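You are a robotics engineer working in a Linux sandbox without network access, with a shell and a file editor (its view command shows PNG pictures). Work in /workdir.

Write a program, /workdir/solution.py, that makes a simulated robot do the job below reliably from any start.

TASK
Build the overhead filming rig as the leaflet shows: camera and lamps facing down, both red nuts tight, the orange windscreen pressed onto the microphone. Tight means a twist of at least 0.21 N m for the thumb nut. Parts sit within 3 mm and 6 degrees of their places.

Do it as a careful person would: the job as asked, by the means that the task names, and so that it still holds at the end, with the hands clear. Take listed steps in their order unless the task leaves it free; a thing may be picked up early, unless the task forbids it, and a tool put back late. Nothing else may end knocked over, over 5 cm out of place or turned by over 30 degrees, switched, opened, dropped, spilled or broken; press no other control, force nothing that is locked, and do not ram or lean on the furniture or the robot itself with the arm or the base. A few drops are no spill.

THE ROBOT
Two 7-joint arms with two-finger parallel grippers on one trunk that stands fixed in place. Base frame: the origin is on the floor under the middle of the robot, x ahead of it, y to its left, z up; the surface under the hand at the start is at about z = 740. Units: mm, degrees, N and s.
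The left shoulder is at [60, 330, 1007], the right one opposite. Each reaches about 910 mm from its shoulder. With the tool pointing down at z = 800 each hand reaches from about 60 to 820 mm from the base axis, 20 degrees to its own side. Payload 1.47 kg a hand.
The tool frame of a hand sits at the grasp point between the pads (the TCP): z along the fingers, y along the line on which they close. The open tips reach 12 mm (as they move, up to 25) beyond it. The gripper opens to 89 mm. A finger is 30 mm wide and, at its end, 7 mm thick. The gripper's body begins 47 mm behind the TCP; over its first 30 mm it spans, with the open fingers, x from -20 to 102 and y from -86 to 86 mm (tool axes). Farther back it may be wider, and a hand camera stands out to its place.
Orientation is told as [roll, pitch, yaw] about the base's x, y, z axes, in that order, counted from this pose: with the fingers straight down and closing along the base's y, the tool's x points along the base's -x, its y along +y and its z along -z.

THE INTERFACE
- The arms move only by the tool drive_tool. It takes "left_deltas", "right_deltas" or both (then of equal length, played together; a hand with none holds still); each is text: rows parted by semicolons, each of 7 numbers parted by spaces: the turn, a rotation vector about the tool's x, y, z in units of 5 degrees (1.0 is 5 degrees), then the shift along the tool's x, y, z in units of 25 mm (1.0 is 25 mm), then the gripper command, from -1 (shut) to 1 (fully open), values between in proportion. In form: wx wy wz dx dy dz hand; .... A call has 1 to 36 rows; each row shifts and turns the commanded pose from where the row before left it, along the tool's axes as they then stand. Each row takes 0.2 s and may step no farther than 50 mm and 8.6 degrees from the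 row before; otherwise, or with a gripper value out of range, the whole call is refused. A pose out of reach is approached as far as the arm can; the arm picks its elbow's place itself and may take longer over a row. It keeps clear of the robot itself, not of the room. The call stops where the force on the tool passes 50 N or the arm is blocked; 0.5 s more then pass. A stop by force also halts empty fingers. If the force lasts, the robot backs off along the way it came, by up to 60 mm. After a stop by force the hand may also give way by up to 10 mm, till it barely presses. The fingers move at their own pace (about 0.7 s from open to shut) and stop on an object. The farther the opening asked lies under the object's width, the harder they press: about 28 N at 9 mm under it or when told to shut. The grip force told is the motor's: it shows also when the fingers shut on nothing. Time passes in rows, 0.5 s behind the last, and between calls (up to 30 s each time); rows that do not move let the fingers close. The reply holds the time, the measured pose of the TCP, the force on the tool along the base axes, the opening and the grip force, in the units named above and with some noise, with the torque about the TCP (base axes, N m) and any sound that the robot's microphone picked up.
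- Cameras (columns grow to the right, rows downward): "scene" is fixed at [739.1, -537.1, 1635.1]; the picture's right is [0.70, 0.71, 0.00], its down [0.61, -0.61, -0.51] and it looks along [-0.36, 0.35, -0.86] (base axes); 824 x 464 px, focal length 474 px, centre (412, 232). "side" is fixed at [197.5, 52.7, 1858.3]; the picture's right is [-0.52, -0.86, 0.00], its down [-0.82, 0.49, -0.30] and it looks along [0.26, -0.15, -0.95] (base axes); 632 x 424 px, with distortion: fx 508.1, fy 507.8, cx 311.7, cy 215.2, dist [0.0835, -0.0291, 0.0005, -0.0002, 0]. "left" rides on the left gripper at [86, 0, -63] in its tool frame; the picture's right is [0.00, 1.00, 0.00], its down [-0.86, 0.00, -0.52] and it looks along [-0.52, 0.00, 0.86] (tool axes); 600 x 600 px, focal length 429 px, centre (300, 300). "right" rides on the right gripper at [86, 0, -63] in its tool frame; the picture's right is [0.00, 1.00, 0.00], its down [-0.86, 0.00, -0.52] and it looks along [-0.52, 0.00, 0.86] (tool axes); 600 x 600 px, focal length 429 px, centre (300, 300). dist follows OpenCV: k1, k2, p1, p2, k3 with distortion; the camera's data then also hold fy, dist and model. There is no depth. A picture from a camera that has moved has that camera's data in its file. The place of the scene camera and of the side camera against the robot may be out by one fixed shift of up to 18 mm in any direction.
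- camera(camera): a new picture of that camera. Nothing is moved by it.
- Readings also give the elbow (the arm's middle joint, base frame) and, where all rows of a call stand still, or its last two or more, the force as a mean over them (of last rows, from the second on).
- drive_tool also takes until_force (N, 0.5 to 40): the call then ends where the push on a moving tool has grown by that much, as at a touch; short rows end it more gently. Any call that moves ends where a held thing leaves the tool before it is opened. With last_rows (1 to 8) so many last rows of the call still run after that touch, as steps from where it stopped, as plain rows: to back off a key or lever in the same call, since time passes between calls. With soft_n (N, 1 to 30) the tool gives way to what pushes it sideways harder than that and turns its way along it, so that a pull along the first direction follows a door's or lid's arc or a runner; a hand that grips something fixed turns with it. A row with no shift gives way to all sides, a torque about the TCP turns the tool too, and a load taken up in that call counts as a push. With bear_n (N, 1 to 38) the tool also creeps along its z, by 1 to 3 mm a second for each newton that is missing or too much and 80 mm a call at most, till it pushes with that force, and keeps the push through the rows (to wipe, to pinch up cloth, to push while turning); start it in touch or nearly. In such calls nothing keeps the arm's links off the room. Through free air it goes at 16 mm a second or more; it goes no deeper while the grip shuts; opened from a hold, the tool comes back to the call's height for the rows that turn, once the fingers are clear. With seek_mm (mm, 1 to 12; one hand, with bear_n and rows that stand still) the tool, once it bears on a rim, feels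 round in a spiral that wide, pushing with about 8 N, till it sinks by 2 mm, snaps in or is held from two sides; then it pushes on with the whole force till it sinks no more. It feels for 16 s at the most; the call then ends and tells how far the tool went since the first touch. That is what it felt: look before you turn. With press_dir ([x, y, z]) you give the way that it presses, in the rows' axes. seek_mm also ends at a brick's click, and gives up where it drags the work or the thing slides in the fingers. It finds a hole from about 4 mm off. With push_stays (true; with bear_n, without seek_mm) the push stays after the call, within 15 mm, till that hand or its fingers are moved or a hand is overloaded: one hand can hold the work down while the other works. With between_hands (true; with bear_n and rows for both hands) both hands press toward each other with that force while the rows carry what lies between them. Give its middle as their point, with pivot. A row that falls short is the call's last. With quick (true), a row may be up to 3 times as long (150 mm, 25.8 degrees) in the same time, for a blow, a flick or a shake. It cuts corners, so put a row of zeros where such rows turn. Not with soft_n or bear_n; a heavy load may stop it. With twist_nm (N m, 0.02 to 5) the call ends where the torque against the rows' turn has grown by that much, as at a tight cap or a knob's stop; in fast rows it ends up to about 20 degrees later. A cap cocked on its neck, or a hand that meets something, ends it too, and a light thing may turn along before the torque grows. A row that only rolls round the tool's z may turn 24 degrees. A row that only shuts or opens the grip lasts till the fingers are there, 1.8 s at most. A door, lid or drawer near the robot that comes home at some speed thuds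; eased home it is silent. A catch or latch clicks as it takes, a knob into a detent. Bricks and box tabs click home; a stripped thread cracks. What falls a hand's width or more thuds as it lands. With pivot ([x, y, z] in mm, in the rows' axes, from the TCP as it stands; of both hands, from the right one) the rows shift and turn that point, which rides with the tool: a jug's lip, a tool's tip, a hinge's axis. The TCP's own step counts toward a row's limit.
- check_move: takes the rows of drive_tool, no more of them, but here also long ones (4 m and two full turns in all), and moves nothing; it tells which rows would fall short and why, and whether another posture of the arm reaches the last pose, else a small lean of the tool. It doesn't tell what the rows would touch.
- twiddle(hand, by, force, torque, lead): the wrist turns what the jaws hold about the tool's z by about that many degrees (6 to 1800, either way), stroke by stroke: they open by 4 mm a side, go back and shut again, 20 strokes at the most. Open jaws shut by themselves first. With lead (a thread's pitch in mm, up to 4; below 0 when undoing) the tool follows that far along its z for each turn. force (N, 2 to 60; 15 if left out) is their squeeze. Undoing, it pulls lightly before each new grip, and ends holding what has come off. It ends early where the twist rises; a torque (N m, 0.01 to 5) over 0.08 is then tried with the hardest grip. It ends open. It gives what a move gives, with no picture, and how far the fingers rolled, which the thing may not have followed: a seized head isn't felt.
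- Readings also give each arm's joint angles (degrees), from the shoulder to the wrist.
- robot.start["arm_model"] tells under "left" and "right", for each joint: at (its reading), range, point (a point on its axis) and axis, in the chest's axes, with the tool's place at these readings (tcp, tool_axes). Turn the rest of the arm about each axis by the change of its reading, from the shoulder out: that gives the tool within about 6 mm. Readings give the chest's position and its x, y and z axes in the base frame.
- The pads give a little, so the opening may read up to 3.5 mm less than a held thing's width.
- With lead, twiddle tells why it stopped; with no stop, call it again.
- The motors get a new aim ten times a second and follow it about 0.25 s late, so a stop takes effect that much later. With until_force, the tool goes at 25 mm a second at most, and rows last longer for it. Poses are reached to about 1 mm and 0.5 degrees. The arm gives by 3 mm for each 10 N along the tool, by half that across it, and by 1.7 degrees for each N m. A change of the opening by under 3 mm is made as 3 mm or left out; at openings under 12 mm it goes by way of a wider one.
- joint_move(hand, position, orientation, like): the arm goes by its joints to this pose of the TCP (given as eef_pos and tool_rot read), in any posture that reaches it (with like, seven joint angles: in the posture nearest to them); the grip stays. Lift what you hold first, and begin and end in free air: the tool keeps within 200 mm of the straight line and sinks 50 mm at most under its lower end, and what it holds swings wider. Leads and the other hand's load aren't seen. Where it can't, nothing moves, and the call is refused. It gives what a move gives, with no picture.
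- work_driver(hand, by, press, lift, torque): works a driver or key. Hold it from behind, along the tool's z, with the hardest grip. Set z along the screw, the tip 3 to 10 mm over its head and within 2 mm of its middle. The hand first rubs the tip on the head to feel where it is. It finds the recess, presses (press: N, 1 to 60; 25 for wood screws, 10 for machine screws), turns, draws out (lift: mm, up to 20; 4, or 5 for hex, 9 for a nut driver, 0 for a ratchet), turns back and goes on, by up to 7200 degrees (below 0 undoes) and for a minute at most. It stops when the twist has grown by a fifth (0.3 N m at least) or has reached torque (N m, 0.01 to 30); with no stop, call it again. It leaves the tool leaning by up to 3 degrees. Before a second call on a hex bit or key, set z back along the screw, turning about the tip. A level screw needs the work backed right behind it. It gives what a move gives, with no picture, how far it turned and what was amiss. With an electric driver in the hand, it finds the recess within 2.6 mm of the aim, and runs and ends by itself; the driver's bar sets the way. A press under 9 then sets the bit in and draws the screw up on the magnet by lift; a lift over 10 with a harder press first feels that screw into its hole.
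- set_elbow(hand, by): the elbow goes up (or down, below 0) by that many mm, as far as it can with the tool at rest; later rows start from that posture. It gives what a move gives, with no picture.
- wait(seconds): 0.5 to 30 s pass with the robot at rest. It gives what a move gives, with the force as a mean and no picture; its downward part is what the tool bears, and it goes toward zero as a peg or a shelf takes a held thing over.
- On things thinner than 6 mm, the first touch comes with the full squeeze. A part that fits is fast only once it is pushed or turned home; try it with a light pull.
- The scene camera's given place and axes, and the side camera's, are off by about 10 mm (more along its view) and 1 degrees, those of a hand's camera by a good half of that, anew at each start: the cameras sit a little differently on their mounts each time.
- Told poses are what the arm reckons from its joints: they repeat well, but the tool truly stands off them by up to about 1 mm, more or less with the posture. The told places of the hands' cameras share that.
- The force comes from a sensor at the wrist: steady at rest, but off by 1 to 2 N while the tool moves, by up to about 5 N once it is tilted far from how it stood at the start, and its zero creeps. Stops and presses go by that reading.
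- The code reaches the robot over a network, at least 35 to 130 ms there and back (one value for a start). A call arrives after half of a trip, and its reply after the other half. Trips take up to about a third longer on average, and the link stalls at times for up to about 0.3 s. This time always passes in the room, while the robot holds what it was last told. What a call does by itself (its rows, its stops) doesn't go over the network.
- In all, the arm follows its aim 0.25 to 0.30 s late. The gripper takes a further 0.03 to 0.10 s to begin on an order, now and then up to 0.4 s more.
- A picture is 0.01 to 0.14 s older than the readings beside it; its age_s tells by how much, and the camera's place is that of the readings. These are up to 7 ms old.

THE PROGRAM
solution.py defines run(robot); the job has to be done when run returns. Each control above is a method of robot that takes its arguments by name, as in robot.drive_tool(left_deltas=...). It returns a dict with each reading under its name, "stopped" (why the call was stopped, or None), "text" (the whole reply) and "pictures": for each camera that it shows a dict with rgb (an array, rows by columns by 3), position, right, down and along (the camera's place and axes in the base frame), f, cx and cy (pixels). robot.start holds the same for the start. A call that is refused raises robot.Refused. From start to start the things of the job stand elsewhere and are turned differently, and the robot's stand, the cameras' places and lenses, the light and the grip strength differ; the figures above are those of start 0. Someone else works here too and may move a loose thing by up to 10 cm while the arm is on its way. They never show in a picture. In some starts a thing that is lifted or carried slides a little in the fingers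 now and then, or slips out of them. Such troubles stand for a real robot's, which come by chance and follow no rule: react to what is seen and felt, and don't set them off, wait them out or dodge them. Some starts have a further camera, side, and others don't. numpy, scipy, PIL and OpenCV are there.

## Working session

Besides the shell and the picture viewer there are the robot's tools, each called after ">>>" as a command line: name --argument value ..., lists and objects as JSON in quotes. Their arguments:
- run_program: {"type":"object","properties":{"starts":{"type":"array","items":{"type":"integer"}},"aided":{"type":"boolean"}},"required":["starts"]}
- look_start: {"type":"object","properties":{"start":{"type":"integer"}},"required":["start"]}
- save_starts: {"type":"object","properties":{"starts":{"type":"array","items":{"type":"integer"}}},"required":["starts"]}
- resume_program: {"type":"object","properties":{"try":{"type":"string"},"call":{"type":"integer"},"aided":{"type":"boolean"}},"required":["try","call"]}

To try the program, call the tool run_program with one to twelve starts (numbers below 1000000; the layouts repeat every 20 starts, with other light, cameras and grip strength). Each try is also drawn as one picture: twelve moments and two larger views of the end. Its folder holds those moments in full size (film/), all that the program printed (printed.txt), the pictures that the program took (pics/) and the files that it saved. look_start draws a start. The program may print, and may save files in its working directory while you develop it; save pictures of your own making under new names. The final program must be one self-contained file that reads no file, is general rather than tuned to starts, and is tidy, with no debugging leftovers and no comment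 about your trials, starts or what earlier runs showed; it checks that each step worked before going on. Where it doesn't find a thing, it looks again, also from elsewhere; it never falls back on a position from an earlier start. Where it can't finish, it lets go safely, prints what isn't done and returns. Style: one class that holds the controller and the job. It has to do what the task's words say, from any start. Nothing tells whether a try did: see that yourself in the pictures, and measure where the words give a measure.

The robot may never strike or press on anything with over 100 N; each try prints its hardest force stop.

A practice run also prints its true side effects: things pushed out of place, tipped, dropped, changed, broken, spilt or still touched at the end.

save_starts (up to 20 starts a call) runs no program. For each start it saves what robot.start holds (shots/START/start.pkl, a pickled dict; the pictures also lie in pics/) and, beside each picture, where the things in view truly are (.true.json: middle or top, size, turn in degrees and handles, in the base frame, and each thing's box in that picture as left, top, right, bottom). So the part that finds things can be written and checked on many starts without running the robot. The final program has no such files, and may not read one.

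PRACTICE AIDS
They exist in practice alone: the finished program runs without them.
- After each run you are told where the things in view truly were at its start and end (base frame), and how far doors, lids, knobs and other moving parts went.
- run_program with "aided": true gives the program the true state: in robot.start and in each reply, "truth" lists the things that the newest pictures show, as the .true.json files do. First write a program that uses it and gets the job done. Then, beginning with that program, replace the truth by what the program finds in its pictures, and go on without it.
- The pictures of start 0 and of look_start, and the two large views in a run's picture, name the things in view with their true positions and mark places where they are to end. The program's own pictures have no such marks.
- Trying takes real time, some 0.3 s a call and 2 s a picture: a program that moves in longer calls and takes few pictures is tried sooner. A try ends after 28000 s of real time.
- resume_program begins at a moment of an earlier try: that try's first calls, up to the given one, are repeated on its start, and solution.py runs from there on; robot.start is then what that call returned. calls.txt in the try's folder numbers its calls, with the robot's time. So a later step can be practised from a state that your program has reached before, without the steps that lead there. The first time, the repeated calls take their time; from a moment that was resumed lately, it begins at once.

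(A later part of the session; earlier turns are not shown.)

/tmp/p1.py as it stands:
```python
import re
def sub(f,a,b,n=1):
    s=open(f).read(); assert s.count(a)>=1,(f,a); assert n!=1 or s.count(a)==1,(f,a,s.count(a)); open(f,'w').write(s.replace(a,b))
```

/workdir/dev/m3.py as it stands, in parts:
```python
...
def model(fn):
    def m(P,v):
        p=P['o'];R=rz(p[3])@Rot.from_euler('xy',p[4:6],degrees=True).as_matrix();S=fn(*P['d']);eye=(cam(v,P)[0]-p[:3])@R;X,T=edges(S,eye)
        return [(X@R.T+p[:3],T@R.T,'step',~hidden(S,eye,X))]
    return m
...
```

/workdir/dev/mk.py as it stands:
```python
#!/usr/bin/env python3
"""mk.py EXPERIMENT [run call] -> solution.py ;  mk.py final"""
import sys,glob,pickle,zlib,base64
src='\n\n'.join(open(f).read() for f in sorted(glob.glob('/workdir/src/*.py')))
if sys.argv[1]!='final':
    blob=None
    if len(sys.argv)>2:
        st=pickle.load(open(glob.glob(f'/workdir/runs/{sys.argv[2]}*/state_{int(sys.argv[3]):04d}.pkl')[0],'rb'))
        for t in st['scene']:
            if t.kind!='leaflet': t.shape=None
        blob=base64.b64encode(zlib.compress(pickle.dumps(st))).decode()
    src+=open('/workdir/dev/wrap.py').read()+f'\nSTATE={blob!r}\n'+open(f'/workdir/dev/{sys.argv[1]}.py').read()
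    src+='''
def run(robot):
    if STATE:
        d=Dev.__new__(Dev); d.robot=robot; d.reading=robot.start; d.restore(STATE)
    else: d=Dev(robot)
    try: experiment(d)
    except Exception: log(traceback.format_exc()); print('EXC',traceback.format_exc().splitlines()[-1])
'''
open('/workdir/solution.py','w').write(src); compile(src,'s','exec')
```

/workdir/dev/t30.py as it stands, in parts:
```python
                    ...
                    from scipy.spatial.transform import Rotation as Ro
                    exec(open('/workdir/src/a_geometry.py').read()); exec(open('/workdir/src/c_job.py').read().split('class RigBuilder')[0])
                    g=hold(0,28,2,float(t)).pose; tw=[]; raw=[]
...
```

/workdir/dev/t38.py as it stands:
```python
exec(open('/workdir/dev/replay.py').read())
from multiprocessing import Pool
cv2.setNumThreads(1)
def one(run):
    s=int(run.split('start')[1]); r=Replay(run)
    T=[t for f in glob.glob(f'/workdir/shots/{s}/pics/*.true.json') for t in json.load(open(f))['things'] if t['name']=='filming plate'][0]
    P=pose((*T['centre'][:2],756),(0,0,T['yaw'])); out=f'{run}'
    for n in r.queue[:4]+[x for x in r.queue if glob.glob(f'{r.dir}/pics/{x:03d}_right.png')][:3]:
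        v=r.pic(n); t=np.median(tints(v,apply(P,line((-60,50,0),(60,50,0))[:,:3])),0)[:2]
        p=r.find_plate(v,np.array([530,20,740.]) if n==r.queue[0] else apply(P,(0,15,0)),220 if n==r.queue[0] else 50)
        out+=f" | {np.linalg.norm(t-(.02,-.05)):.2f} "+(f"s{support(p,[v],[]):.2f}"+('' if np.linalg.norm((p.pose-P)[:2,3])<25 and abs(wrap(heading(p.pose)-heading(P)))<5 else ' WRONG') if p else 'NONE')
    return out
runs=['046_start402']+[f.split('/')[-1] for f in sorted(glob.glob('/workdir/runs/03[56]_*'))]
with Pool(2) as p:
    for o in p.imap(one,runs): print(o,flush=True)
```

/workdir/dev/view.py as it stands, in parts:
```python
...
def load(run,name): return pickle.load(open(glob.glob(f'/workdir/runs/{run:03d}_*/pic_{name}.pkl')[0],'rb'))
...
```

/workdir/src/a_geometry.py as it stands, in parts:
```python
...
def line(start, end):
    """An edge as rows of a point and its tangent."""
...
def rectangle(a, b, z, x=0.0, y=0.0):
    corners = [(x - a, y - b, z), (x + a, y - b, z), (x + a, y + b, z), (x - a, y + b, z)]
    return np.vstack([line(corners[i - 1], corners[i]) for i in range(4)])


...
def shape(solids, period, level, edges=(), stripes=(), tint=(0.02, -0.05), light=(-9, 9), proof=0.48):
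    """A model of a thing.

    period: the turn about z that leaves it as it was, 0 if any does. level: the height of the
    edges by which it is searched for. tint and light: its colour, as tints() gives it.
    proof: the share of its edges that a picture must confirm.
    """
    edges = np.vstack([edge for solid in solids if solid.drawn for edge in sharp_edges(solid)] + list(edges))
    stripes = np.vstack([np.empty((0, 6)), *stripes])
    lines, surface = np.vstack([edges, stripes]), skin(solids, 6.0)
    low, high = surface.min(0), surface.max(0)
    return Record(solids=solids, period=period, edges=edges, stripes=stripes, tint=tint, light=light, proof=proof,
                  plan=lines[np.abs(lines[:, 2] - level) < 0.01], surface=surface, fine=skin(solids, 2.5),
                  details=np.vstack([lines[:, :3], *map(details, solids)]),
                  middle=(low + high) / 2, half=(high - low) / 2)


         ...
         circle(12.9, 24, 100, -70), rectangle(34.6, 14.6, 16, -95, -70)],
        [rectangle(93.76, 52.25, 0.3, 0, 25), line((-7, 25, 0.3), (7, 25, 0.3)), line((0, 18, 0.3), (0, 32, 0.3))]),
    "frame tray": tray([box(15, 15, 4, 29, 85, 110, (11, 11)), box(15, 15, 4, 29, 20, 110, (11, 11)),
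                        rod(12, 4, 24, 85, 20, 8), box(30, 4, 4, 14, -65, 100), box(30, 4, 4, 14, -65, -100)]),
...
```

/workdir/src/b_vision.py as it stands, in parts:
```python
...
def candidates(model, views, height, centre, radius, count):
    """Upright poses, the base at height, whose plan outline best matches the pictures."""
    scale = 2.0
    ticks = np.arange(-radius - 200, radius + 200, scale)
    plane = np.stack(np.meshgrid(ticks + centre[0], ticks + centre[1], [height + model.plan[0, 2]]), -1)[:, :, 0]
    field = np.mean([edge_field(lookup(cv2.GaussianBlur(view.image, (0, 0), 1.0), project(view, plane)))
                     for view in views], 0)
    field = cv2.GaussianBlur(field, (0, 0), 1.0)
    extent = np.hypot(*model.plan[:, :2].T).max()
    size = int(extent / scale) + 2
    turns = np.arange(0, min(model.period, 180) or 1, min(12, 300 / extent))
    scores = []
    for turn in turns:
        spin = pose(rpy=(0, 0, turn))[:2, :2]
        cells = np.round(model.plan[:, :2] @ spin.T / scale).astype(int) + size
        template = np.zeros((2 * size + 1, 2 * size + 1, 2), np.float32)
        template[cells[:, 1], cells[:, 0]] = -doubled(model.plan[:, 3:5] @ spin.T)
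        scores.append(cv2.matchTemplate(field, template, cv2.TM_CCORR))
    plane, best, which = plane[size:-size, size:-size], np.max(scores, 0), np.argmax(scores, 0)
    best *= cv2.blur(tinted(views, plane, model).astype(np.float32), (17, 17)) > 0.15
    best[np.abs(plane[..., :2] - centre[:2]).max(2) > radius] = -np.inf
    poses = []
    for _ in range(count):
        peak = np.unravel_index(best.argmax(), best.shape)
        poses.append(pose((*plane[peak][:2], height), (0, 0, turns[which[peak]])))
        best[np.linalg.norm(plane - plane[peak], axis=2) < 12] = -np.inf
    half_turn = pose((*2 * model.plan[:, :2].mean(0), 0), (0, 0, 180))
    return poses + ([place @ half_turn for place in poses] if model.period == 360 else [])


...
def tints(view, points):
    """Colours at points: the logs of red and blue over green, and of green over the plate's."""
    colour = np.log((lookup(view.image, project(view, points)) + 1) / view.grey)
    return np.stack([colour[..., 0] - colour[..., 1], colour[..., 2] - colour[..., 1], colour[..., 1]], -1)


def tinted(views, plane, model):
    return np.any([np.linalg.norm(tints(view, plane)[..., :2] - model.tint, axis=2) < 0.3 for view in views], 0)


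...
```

```bash
cd /workdir; python3 - <<'EOF'
exec(open('/tmp/p1.py').read())
A,B,C='/workdir/src/a_geometry.py','/workdir/src/b_vision.py','/workdir/src/c_job.py'
sub(A,'''        [rectangle(93.76, 52.25, 0.3, 0, 25), line((-7, 25, 0.3), (7, 25, 0.3)), line((0, 18, 0.3), (0, 32, 0.3))]),
''','''        [rectangle(93.76, 52.25, 0.3, 0, 25), line((-7, 25, 0.3), (7, 25, 0.3)), line((0, 18, 0.3), (0, 32, 0.3))],
        tint=None),
''')
sub(A,'''tint and light: its colour, as tints() gives it.
    proof: the share''','''tint and light: its colour against the plate's, as
    tints() gives it. proof: the share''')
sub(B,'''    best *= cv2.blur(tinted(views, plane, model).astype(np.float32), (17, 17)) > 0.15
''','''    if model.tint:
        best *= cv2.blur(tinted(views, plane, model).astype(np.float32), (17, 17)) > 0.15
''')
EOF
sed -n '/^def shape/,/"""$/p' src/a_geometry.py; sed -i "s/^runs=.*/runs=['046_start402']+([f.split('\/')[-1] for f in sorted(glob.glob('\/workdir\/runs\/03[56]_*'))] if len(sys.argv)>1 else [])/" dev/t38.py; OMP_NUM_THREADS=1 python3 dev/t38.py all | cut -c1-130; du -sh shots; df -h /workdir | tail -1
```

```text
def shape(solids, period, level, edges=(), stripes=(), tint=(0.02, -0.05), light=(-9, 9), proof=0.48):
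    """A model of a thing.

    period: the turn about z that leaves it as it was, 0 if any does. level: the height of the
    edges by which it is searched for. tint and light: its colour against the plate's, as
    tints() gives it. proof: the share of its edges that a picture must confirm.
    """
046_start402 | 0.41 s0.97 | 0.41 s0.97 | 0.40 s0.94 | 0.40 s0.97
035_start200 | 0.14 s0.96 | 0.13 s0.97 | 0.13 s0.97 | 0.13 s0.97 | 0.09 s0.97 | 0.10 s0.97 | 0.09 s0.97
035_start201 | 0.05 s0.97 | 0.07 s0.97 | 0.05 s0.97 | 0.06 s0.97 | 0.07 s0.96 | 0.07 s0.97 | 0.07 s0.97
035_start202 | 0.12 s0.97 | 0.14 s0.97 | 0.12 s0.97 | 0.12 s0.97 | 0.05 s0.97 | 0.05 s0.97 | 0.05 s0.97
035_start203 | 0.06 s0.96 | 0.06 s0.97 | 0.06 s0.97 | 0.06 s0.95 | 0.06 s0.96 | 0.04 s0.97 | 0.05 s0.97
035_start204 | 0.10 s0.91 | 0.10 s0.97 | 0.08 s0.97 | 0.09 s0.97 | 0.05 s0.97 | 0.05 s0.97 | 0.05 s0.97
035_start205 | 0.06 s0.97 | 0.06 s0.97 | 0.06 s0.97 | 0.06 s0.95 | 0.09 s0.97 | 0.08 s0.97 | 0.08 s0.97
035_start206 | 0.05 s0.97 | 0.06 s0.97 | 0.04 s0.97 | 0.05 s0.96 | 0.10 s0.97 | 0.08 s0.97 | 0.07 s0.94
035_start207 | 0.09 s0.97 | 0.09 s0.97 | 0.08 s0.97 | 0.09 s0.97 | 0.08 s0.97 | 0.07 s0.97 | 0.08 s0.97
035_start208 | 0.06 s0.97 | 0.08 s0.97 | 0.07 s0.97 | 0.06 s0.97 | 0.09 s0.97 | 0.09 s0.97 | 0.09 s0.97
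035_start209 | 0.07 s0.91 | 0.08 s0.93 | 0.07 s0.97 | 0.08 s0.92 | 0.05 s0.97 | 0.04 s0.97 | 0.05 s0.97
036_start210 | 0.08 s0.95 | 0.07 s0.97 | 0.07 s0.97 | 0.08 s0.95 | 0.08 s0.97 | 0.06 s0.97 | 0.06 s0.97
036_start211 | 0.05 s0.97 | 0.04 s0.97 | 0.04 s0.97 | 0.04 s0.97 | 0.05 s0.97 | 0.03 s0.97 | 0.04 s0.97
036_start212 | 0.07 s0.97 | 0.07 s0.97 | 0.07 s0.97 | 0.08 s0.97 | 0.05 s0.97 | 0.05 s0.97 | 0.04 s0.97
036_start213 | 0.12 s0.97 | 0.12 s0.97 | 0.11 s0.97 | 0.11 s0.96 | 0.07 s0.96 | 0.08 s0.97 | 0.08 s0.96
036_start214 | 0.06 s0.97 | 0.06 s0.97 | 0.05 s0.97 | 0.06 s0.97 | 0.04 s0.97 | 0.03 s0.97 | 0.04 s0.97
036_start215 | 0.09 s0.96 | 0.10 s0.97 | 0.09 s0.97 | 0.10 s0.97 | 0.08 s0.96 | 0.08 s0.96 | 0.07 s0.96
036_start216 | 0.08 s0.97 | 0.08 s0.97 | 0.08 s0.97 | 0.07 s0.97 | 0.12 s0.97 | 0.11 s0.97 | 0.11 s0.97
036_start217 | 0.12 s0.97 | 0.12 s0.97 | 0.12 s0.97 | 0.12 s0.94 | 0.10 s0.97 | 0.10 s0.97 | 0.09 s0.97
036_start218 | 0.11 s0.97 | 0.11 s0.97 | 0.10 s0.97 | 0.11 s0.97 | 0.11 s0.97 | 0.10 s0.97 | 0.10 s0.96
036_start219 | 0.05 s0.97 | 0.06 s0.95 | 0.06 s0.97 | 0.06 s0.97 | 0.10 s0.97 | 0.10 s0.97 | 0.09 s0.97
369M	shots
/dev/vda        252G   20G   62G  25% /
```

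>>> save_starts --starts '[500,501,502,503,504,505,506,507,508,509,510,511,512,513,514,515,516,517,518,519]'

```text
shots/500: start.pkl, pics/000_scene.true.json, pics/000_right.true.json, pics/000_left.true.json, pics/000_side.true.json
shots/501: start.pkl, pics/000_scene.true.json, pics/000_right.true.json, pics/000_left.true.json, pics/000_side.true.json
shots/502: start.pkl, pics/000_scene.true.json, pics/000_right.true.json, pics/000_left.true.json, pics/000_side.true.json
shots/503: start.pkl, pics/000_scene.true.json, pics/000_right.true.json, pics/000_left.true.json, pics/000_side.true.json
shots/504: start.pkl, pics/000_scene.true.json, pics/000_right.true.json, pics/000_left.true.json, pics/000_side.true.json
shots/505: start.pkl, pics/000_scene.true.json, pics/000_right.true.json, pics/000_left.true.json, pics/000_side.true.json
shots/506: start.pkl, pics/000_scene.true.json, pics/000_right.true.json, pics/000_left.true.json, pics/000_side.true.json
shots/507: start.pkl, pics/000_scene.true.json, pics/000_right.true.json, pics/000_left.true.json, pics/000_side.true.json
shots/508: start.pkl, pics/000_scene.true.json, pics/000_right.true.json, pics/000_left.true.json, pics/000_side.true.json
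shots/509: start.pkl, pics/000_scene.true.json, pics/000_right.true.json, pics/000_left.true.json, pics/000_side.true.json
shots/510: start.pkl, pics/000_scene.true.json, pics/000_right.true.json, pics/000_left.true.json, pics/000_side.true.json
shots/511: start.pkl, pics/000_scene.true.json, pics/000_right.true.json, pics/000_left.true.json, pics/000_side.true.json
shots/512: start.pkl, pics/000_scene.true.json, pics/000_right.true.json, pics/000_left.true.json, pics/000_side.true.json
shots/513: start.pkl, pics/000_scene.true.json, pics/000_right.true.json, pics/000_left.true.json, pics/000_side.true.json
shots/514: start.pkl, pics/000_scene.true.json, pics/000_right.true.json, pics/000_left.true.json, pics/000_side.true.json
shots/515: start.pkl, pics/000_scene.true.json, pics/000_right.true.json, pics/000_left.true.json, pics/000_side.true.json
shots/516: start.pkl, pics/000_scene.true.json, pics/000_right.true.json, pics/000_left.true.json, pics/000_side.true.json
shots/517: start.pkl, pics/000_scene.true.json, pics/000_right.true.json, pics/000_left.true.json, pics/000_side.true.json
shots/518: start.pkl, pics/000_scene.true.json, pics/000_right.true.json, pics/000_left.true.json, pics/000_side.true.json
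shots/519: start.pkl, pics/000_scene.true.json, pics/000_right.true.json, pics/000_left.true.json, pics/000_side.true.json
```

>>> save_starts --starts '[520,521,522,523,524,525,526,527,528,529,530,531,532,533,534,535,536,537,538,539]'

```text
shots/520: start.pkl, pics/000_scene.true.json, pics/000_right.true.json, pics/000_left.true.json, pics/000_side.true.json
shots/521: start.pkl, pics/000_scene.true.json, pics/000_right.true.json, pics/000_left.true.json, pics/000_side.true.json
shots/522: start.pkl, pics/000_scene.true.json, pics/000_right.true.json, pics/000_left.true.json, pics/000_side.true.json
shots/523: start.pkl, pics/000_scene.true.json, pics/000_right.true.json, pics/000_left.true.json, pics/000_side.true.json
shots/524: start.pkl, pics/000_scene.true.json, pics/000_right.true.json, pics/000_left.true.json, pics/000_side.true.json
shots/525: start.pkl, pics/000_scene.true.json, pics/000_right.true.json, pics/000_left.true.json, pics/000_side.true.json
shots/526: start.pkl, pics/000_scene.true.json, pics/000_right.true.json, pics/000_left.true.json, pics/000_side.true.json
shots/527: start.pkl, pics/000_scene.true.json, pics/000_right.true.json, pics/000_left.true.json, pics/000_side.true.json
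shots/528: start.pkl, pics/000_scene.true.json, pics/000_right.true.json, pics/000_left.true.json, pics/000_side.true.json
shots/529: start.pkl, pics/000_scene.true.json, pics/000_right.true.json, pics/000_left.true.json, pics/000_side.true.json
shots/530: start.pkl, pics/000_scene.true.json, pics/000_right.true.json, pics/000_left.true.json, pics/000_side.true.json
shots/531: start.pkl, pics/000_scene.true.json, pics/000_right.true.json, pics/000_left.true.json, pics/000_side.true.json
shots/532: start.pkl, pics/000_scene.true.json, pics/000_right.true.json, pics/000_left.true.json, pics/000_side.true.json
shots/533: start.pkl, pics/000_scene.true.json, pics/000_right.true.json, pics/000_left.true.json, pics/000_side.true.json
shots/534: start.pkl, pics/000_scene.true.json, pics/000_right.true.json, pics/000_left.true.json, pics/000_side.true.json
shots/535: start.pkl, pics/000_scene.true.json, pics/000_right.true.json, pics/000_left.true.json, pics/000_side.true.json
shots/536: start.pkl, pics/000_scene.true.json, pics/000_right.true.json, pics/000_left.true.json, pics/000_side.true.json
shots/537: start.pkl, pics/000_scene.true.json, pics/000_right.true.json, pics/000_left.true.json, pics/000_side.true.json
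shots/538: start.pkl, pics/000_scene.true.json, pics/000_right.true.json, pics/000_left.true.json, pics/000_side.true.json
shots/539: start.pkl, pics/000_scene.true.json, pics/000_right.true.json, pics/000_left.true.json, pics/000_side.true.json
```

>>> save_starts --starts '[540,541,542,543,544,545,546,547,548,549,550,551,552,553,554,555,556,557,558,559]'

```text
shots/540: start.pkl, pics/000_scene.true.json, pics/000_right.true.json, pics/000_left.true.json, pics/000_side.true.json
shots/541: start.pkl, pics/000_scene.true.json, pics/000_right.true.json, pics/000_left.true.json, pics/000_side.true.json
shots/542: start.pkl, pics/000_scene.true.json, pics/000_right.true.json, pics/000_left.true.json, pics/000_side.true.json
shots/543: start.pkl, pics/000_scene.true.json, pics/000_right.true.json, pics/000_left.true.json, pics/000_side.true.json
shots/544: start.pkl, pics/000_scene.true.json, pics/000_right.true.json, pics/000_left.true.json, pics/000_side.true.json
shots/545: start.pkl, pics/000_scene.true.json, pics/000_right.true.json, pics/000_left.true.json, pics/000_side.true.json
shots/546: start.pkl, pics/000_scene.true.json, pics/000_right.true.json, pics/000_left.true.json, pics/000_side.true.json
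shots/547: start.pkl, pics/000_scene.true.json, pics/000_right.true.json, pics/000_left.true.json, pics/000_side.true.json
shots/548: start.pkl, pics/000_scene.true.json, pics/000_right.true.json, pics/000_left.true.json, pics/000_side.true.json
shots/549: start.pkl, pics/000_scene.true.json, pics/000_right.true.json, pics/000_left.true.json, pics/000_side.true.json
shots/550: start.pkl, pics/000_scene.true.json, pics/000_right.true.json, pics/000_left.true.json, pics/000_side.true.json
shots/551: start.pkl, pics/000_scene.true.json, pics/000_right.true.json, pics/000_left.true.json, pics/000_side.true.json
shots/552: start.pkl, pics/000_scene.true.json, pics/000_right.true.json, pics/000_left.true.json, pics/000_side.true.json
shots/553: start.pkl, pics/000_scene.true.json, pics/000_right.true.json, pics/000_left.true.json, pics/000_side.true.json
shots/554: start.pkl, pics/000_scene.true.json, pics/000_right.true.json, pics/000_left.true.json, pics/000_side.true.json
shots/555: start.pkl, pics/000_scene.true.json, pics/000_right.true.json, pics/000_left.true.json, pics/000_side.true.json
shots/556: start.pkl, pics/000_scene.true.json, pics/000_right.true.json, pics/000_left.true.json, pics/000_side.true.json
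shots/557: start.pkl, pics/000_scene.true.json, pics/000_right.true.json, pics/000_left.true.json, pics/000_side.true.json
shots/558: start.pkl, pics/000_scene.true.json, pics/000_right.true.json, pics/000_left.true.json, pics/000_side.true.json
shots/559: start.pkl, pics/000_scene.true.json, pics/000_right.true.json, pics/000_left.true.json, pics/000_side.true.json
```

>>> save_starts --starts '[560,561,562,563,564,565,566,567,568,569,570,571,572,573,574,575,576,577,578,579]'

```text
shots/560: start.pkl, pics/000_scene.true.json, pics/000_right.true.json, pics/000_left.true.json, pics/000_side.true.json
shots/561: start.pkl, pics/000_scene.true.json, pics/000_right.true.json, pics/000_left.true.json, pics/000_side.true.json
shots/562: start.pkl, pics/000_scene.true.json, pics/000_right.true.json, pics/000_left.true.json, pics/000_side.true.json
shots/563: start.pkl, pics/000_scene.true.json, pics/000_right.true.json, pics/000_left.true.json, pics/000_side.true.json
shots/564: start.pkl, pics/000_scene.true.json, pics/000_right.true.json, pics/000_left.true.json, pics/000_side.true.json
shots/565: start.pkl, pics/000_scene.true.json, pics/000_right.true.json, pics/000_left.true.json, pics/000_side.true.json
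shots/566: start.pkl, pics/000_scene.true.json, pics/000_right.true.json, pics/000_left.true.json, pics/000_side.true.json
shots/567: start.pkl, pics/000_scene.true.json, pics/000_right.true.json, pics/000_left.true.json, pics/000_side.true.json
shots/568: start.pkl, pics/000_scene.true.json, pics/000_right.true.json, pics/000_left.true.json, pics/000_side.true.json
shots/569: start.pkl, pics/000_scene.true.json, pics/000_right.true.json, pics/000_left.true.json, pics/000_side.true.json
shots/570: start.pkl, pics/000_scene.true.json, pics/000_right.true.json, pics/000_left.true.json, pics/000_side.true.json
shots/571: start.pkl, pics/000_scene.true.json, pics/000_right.true.json, pics/000_left.true.json, pics/000_side.true.json
shots/572: start.pkl, pics/000_scene.true.json, pics/000_right.true.json, pics/000_left.true.json, pics/000_side.true.json
shots/573: start.pkl, pics/000_scene.true.json, pics/000_right.true.json, pics/000_left.true.json, pics/000_side.true.json
shots/574: start.pkl, pics/000_scene.true.json, pics/000_right.true.json, pics/000_left.true.json, pics/000_side.true.json
shots/575: start.pkl, pics/000_scene.true.json, pics/000_right.true.json, pics/000_left.true.json, pics/000_side.true.json
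shots/576: start.pkl, pics/000_scene.true.json, pics/000_right.true.json, pics/000_left.true.json, pics/000_side.true.json
shots/577: start.pkl, pics/000_scene.true.json, pics/000_right.true.json, pics/000_left.true.json, pics/000_side.true.json
shots/578: start.pkl, pics/000_scene.true.json, pics/000_right.true.json, pics/000_left.true.json, pics/000_side.true.json
shots/579: start.pkl, pics/000_scene.true.json, pics/000_right.true.json, pics/000_left.true.json, pics/000_side.true.json
```

>>> save_starts --starts '[580,581,582,583,584,585,586,587,588,589,590,591,592,593,594,595,596,597,598,599]'

```text
shots/580: start.pkl, pics/000_scene.true.json, pics/000_right.true.json, pics/000_left.true.json, pics/000_side.true.json
shots/581: start.pkl, pics/000_scene.true.json, pics/000_right.true.json, pics/000_left.true.json, pics/000_side.true.json
shots/582: start.pkl, pics/000_scene.true.json, pics/000_right.true.json, pics/000_left.true.json, pics/000_side.true.json
shots/583: start.pkl, pics/000_scene.true.json, pics/000_right.true.json, pics/000_left.true.json, pics/000_side.true.json
shots/584: start.pkl, pics/000_scene.true.json, pics/000_right.true.json, pics/000_left.true.json, pics/000_side.true.json
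shots/585: start.pkl, pics/000_scene.true.json, pics/000_right.true.json, pics/000_left.true.json, pics/000_side.true.json
shots/586: start.pkl, pics/000_scene.true.json, pics/000_right.true.json, pics/000_left.true.json, pics/000_side.true.json
shots/587: start.pkl, pics/000_scene.true.json, pics/000_right.true.json, pics/000_left.true.json, pics/000_side.true.json
shots/588: start.pkl, pics/000_scene.true.json, pics/000_right.true.json, pics/000_left.true.json, pics/000_side.true.json
shots/589: start.pkl, pics/000_scene.true.json, pics/000_right.true.json, pics/000_left.true.json, pics/000_side.true.json
shots/590: start.pkl, pics/000_scene.true.json, pics/000_right.true.json, pics/000_left.true.json, pics/000_side.true.json
shots/591: start.pkl, pics/000_scene.true.json, pics/000_right.true.json, pics/000_left.true.json, pics/000_side.true.json
shots/592: start.pkl, pics/000_scene.true.json, pics/000_right.true.json, pics/000_left.true.json, pics/000_side.true.json
shots/593: start.pkl, pics/000_scene.true.json, pics/000_right.true.json, pics/000_left.true.json, pics/000_side.true.json
shots/594: start.pkl, pics/000_scene.true.json, pics/000_right.true.json, pics/000_left.true.json, pics/000_side.true.json
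shots/595: start.pkl, pics/000_scene.true.json, pics/000_right.true.json, pics/000_left.true.json, pics/000_side.true.json
shots/596: start.pkl, pics/000_scene.true.json, pics/000_right.true.json, pics/000_left.true.json, pics/000_side.true.json
shots/597: start.pkl, pics/000_scene.true.json, pics/000_right.true.json, pics/000_left.true.json, pics/000_side.true.json
shots/598: start.pkl, pics/000_scene.true.json, pics/000_right.true.json, pics/000_left.true.json, pics/000_side.true.json
shots/599: start.pkl, pics/000_scene.true.json, pics/000_right.true.json, pics/000_left.true.json, pics/000_side.true.json
```

```bash
cd /workdir; grep -c "tint=None" src/a_geometry.py solution.py; cat > dev/t41.py <<'EOF'
# camera conditions of all saved starts
import glob,json,numpy as np,cv2
from PIL import Image
from multiprocessing import Pool
def one(a):
    s,h=a
    im=np.array(Image.open(f'/workdir/shots/{s}/pics/000_{h}.png').convert('RGB')).astype(np.float32); top=im[:400]
    m=top.reshape(-1,3).mean(0); g=top.mean(2)
    grain=np.median(np.abs(cv2.Laplacian(g,cv2.CV_32F)))
    grad=lambda x: np.hypot(cv2.Sobel(x,cv2.CV_32F,1,0),cv2.Sobel(x,cv2.CV_32F,0,1))
    fine,coarse=grad(cv2.GaussianBlur(g,(0,0),.5)),grad(cv2.GaussianBlur(g,(0,0),2))
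    sharp=np.percentile(fine,99.5)/np.percentile(coarse,99.5)
    f=json.load(open(f'/workdir/shots/{s}/pics/000_{h}.json'))['f']
    return s,h,np.log(m[0]/m[1]),np.log(m[2]/m[1]),m[1],grain/m[1]*100,sharp,(top.max(2)>250).mean()*100,f
jobs=[(d.split('/')[-1],h) for d in glob.glob('/workdir/shots/*') for h in ('left','right')]
with Pool(2) as p: L=p.map(one,jobs)
print(len(L))
for k,n in enumerate(('r/g','b/g','bright','grain','sharp','clipped%','f'),2):
    S=sorted(L,key=lambda o:o[k]); f=lambda T:' '.join(f'{o[0]}{o[1][0]}:{o[k]:.2f}' for o in T)
    print(n,f'median {S[len(S)//2][k]:.2f} | low',f(S[:6]),'| high',f(S[-6:]))
EOF
OMP_NUM_THREADS=1 python3 dev/t41.py
```

```text
src/a_geometry.py:1
solution.py:0
328
r/g median 0.10 | low 402l:-0.20 572r:-0.01 595l:-0.01 508r:0.01 565r:0.02 589l:0.02 | high 555l:0.18 35r:0.19 23l:0.21 11l:0.22 5r:0.22 593r:0.22
b/g median -0.15 | low 5r:-0.25 510l:-0.25 23l:-0.25 10l:-0.25 11l:-0.24 203l:-0.24 | high 575l:-0.07 589l:-0.06 554l:-0.06 13l:-0.05 595l:-0.05 402l:0.06
bright median 95.64 | low 587l:56.95 34l:58.41 560l:69.54 589l:70.33 543l:71.58 536l:73.17 | high 31r:122.27 316r:122.48 502r:122.88 1r:122.99 524r:126.79 17r:134.25
grain median 2.82 | low 18r:1.11 512r:1.28 524r:1.31 576r:1.33 518r:1.39 558r:1.42 | high 582l:5.98 210r:6.14 509l:6.14 543l:6.52 589l:7.11 29l:7.17
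sharp median 2.36 | low 13r:1.59 541r:1.66 564r:1.68 214r:1.71 34r:1.73 25r:1.73 | high 500l:3.40 202l:3.55 582l:3.63 402l:3.82 575l:3.91 562l:4.23
clipped% median 0.01 | low 219r:0.00 3r:0.00 549r:0.00 541r:0.00 589l:0.00 589r:0.00 | high 17l:2.42 558r:2.45 219l:2.65 39l:2.67 1r:2.92 17r:3.89
f median 429.40 | low 219l:429.40 219r:429.40 3l:429.40 3r:429.40 549l:429.40 549r:429.40 | high 573l:429.40 573r:429.40 28l:429.40 28r:429.40 34l:429.40 34r:429.40
```

```bash
cd /workdir && python3 dev/mk.py final && wc solution.py && awk 'length>120' solution.py | head && python3 -c "import ast;ast.parse(open('solution.py').read())" && diff bak/src_0030/b_vision.py src/b_vision.py; diff bak/src_0030/a_geometry.py src/a_geometry.py; diff bak/src_0030/c_job.py src/c_job.py
```

```text
 1706 10420 86197 solution.py
161c161,162
<     best *= cv2.blur(tinted(views, plane, model).astype(np.float32), (17, 17)) > 0.15
---
>     if model.tint:
>         best *= cv2.blur(tinted(views, plane, model).astype(np.float32), (17, 17)) > 0.15
212,213c212,213
<     edges by which it is searched for. tint and light: its colour, as tints() gives it.
<     proof: the share of its edges that a picture must confirm.
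---
>     edges by which it is searched for. tint and light: its colour against the plate's, as
>     tints() gives it. proof: the share of its edges that a picture must confirm.
239c239,240
<         [rectangle(93.76, 52.25, 0.3, 0, 25), line((-7, 25, 0.3), (7, 25, 0.3)), line((0, 18, 0.3), (0, 32, 0.3))]),
---
>         [rectangle(93.76, 52.25, 0.3, 0, 25), line((-7, 25, 0.3), (7, 25, 0.3)), line((0, 18, 0.3), (0, 32, 0.3))],
>         tint=None),
```

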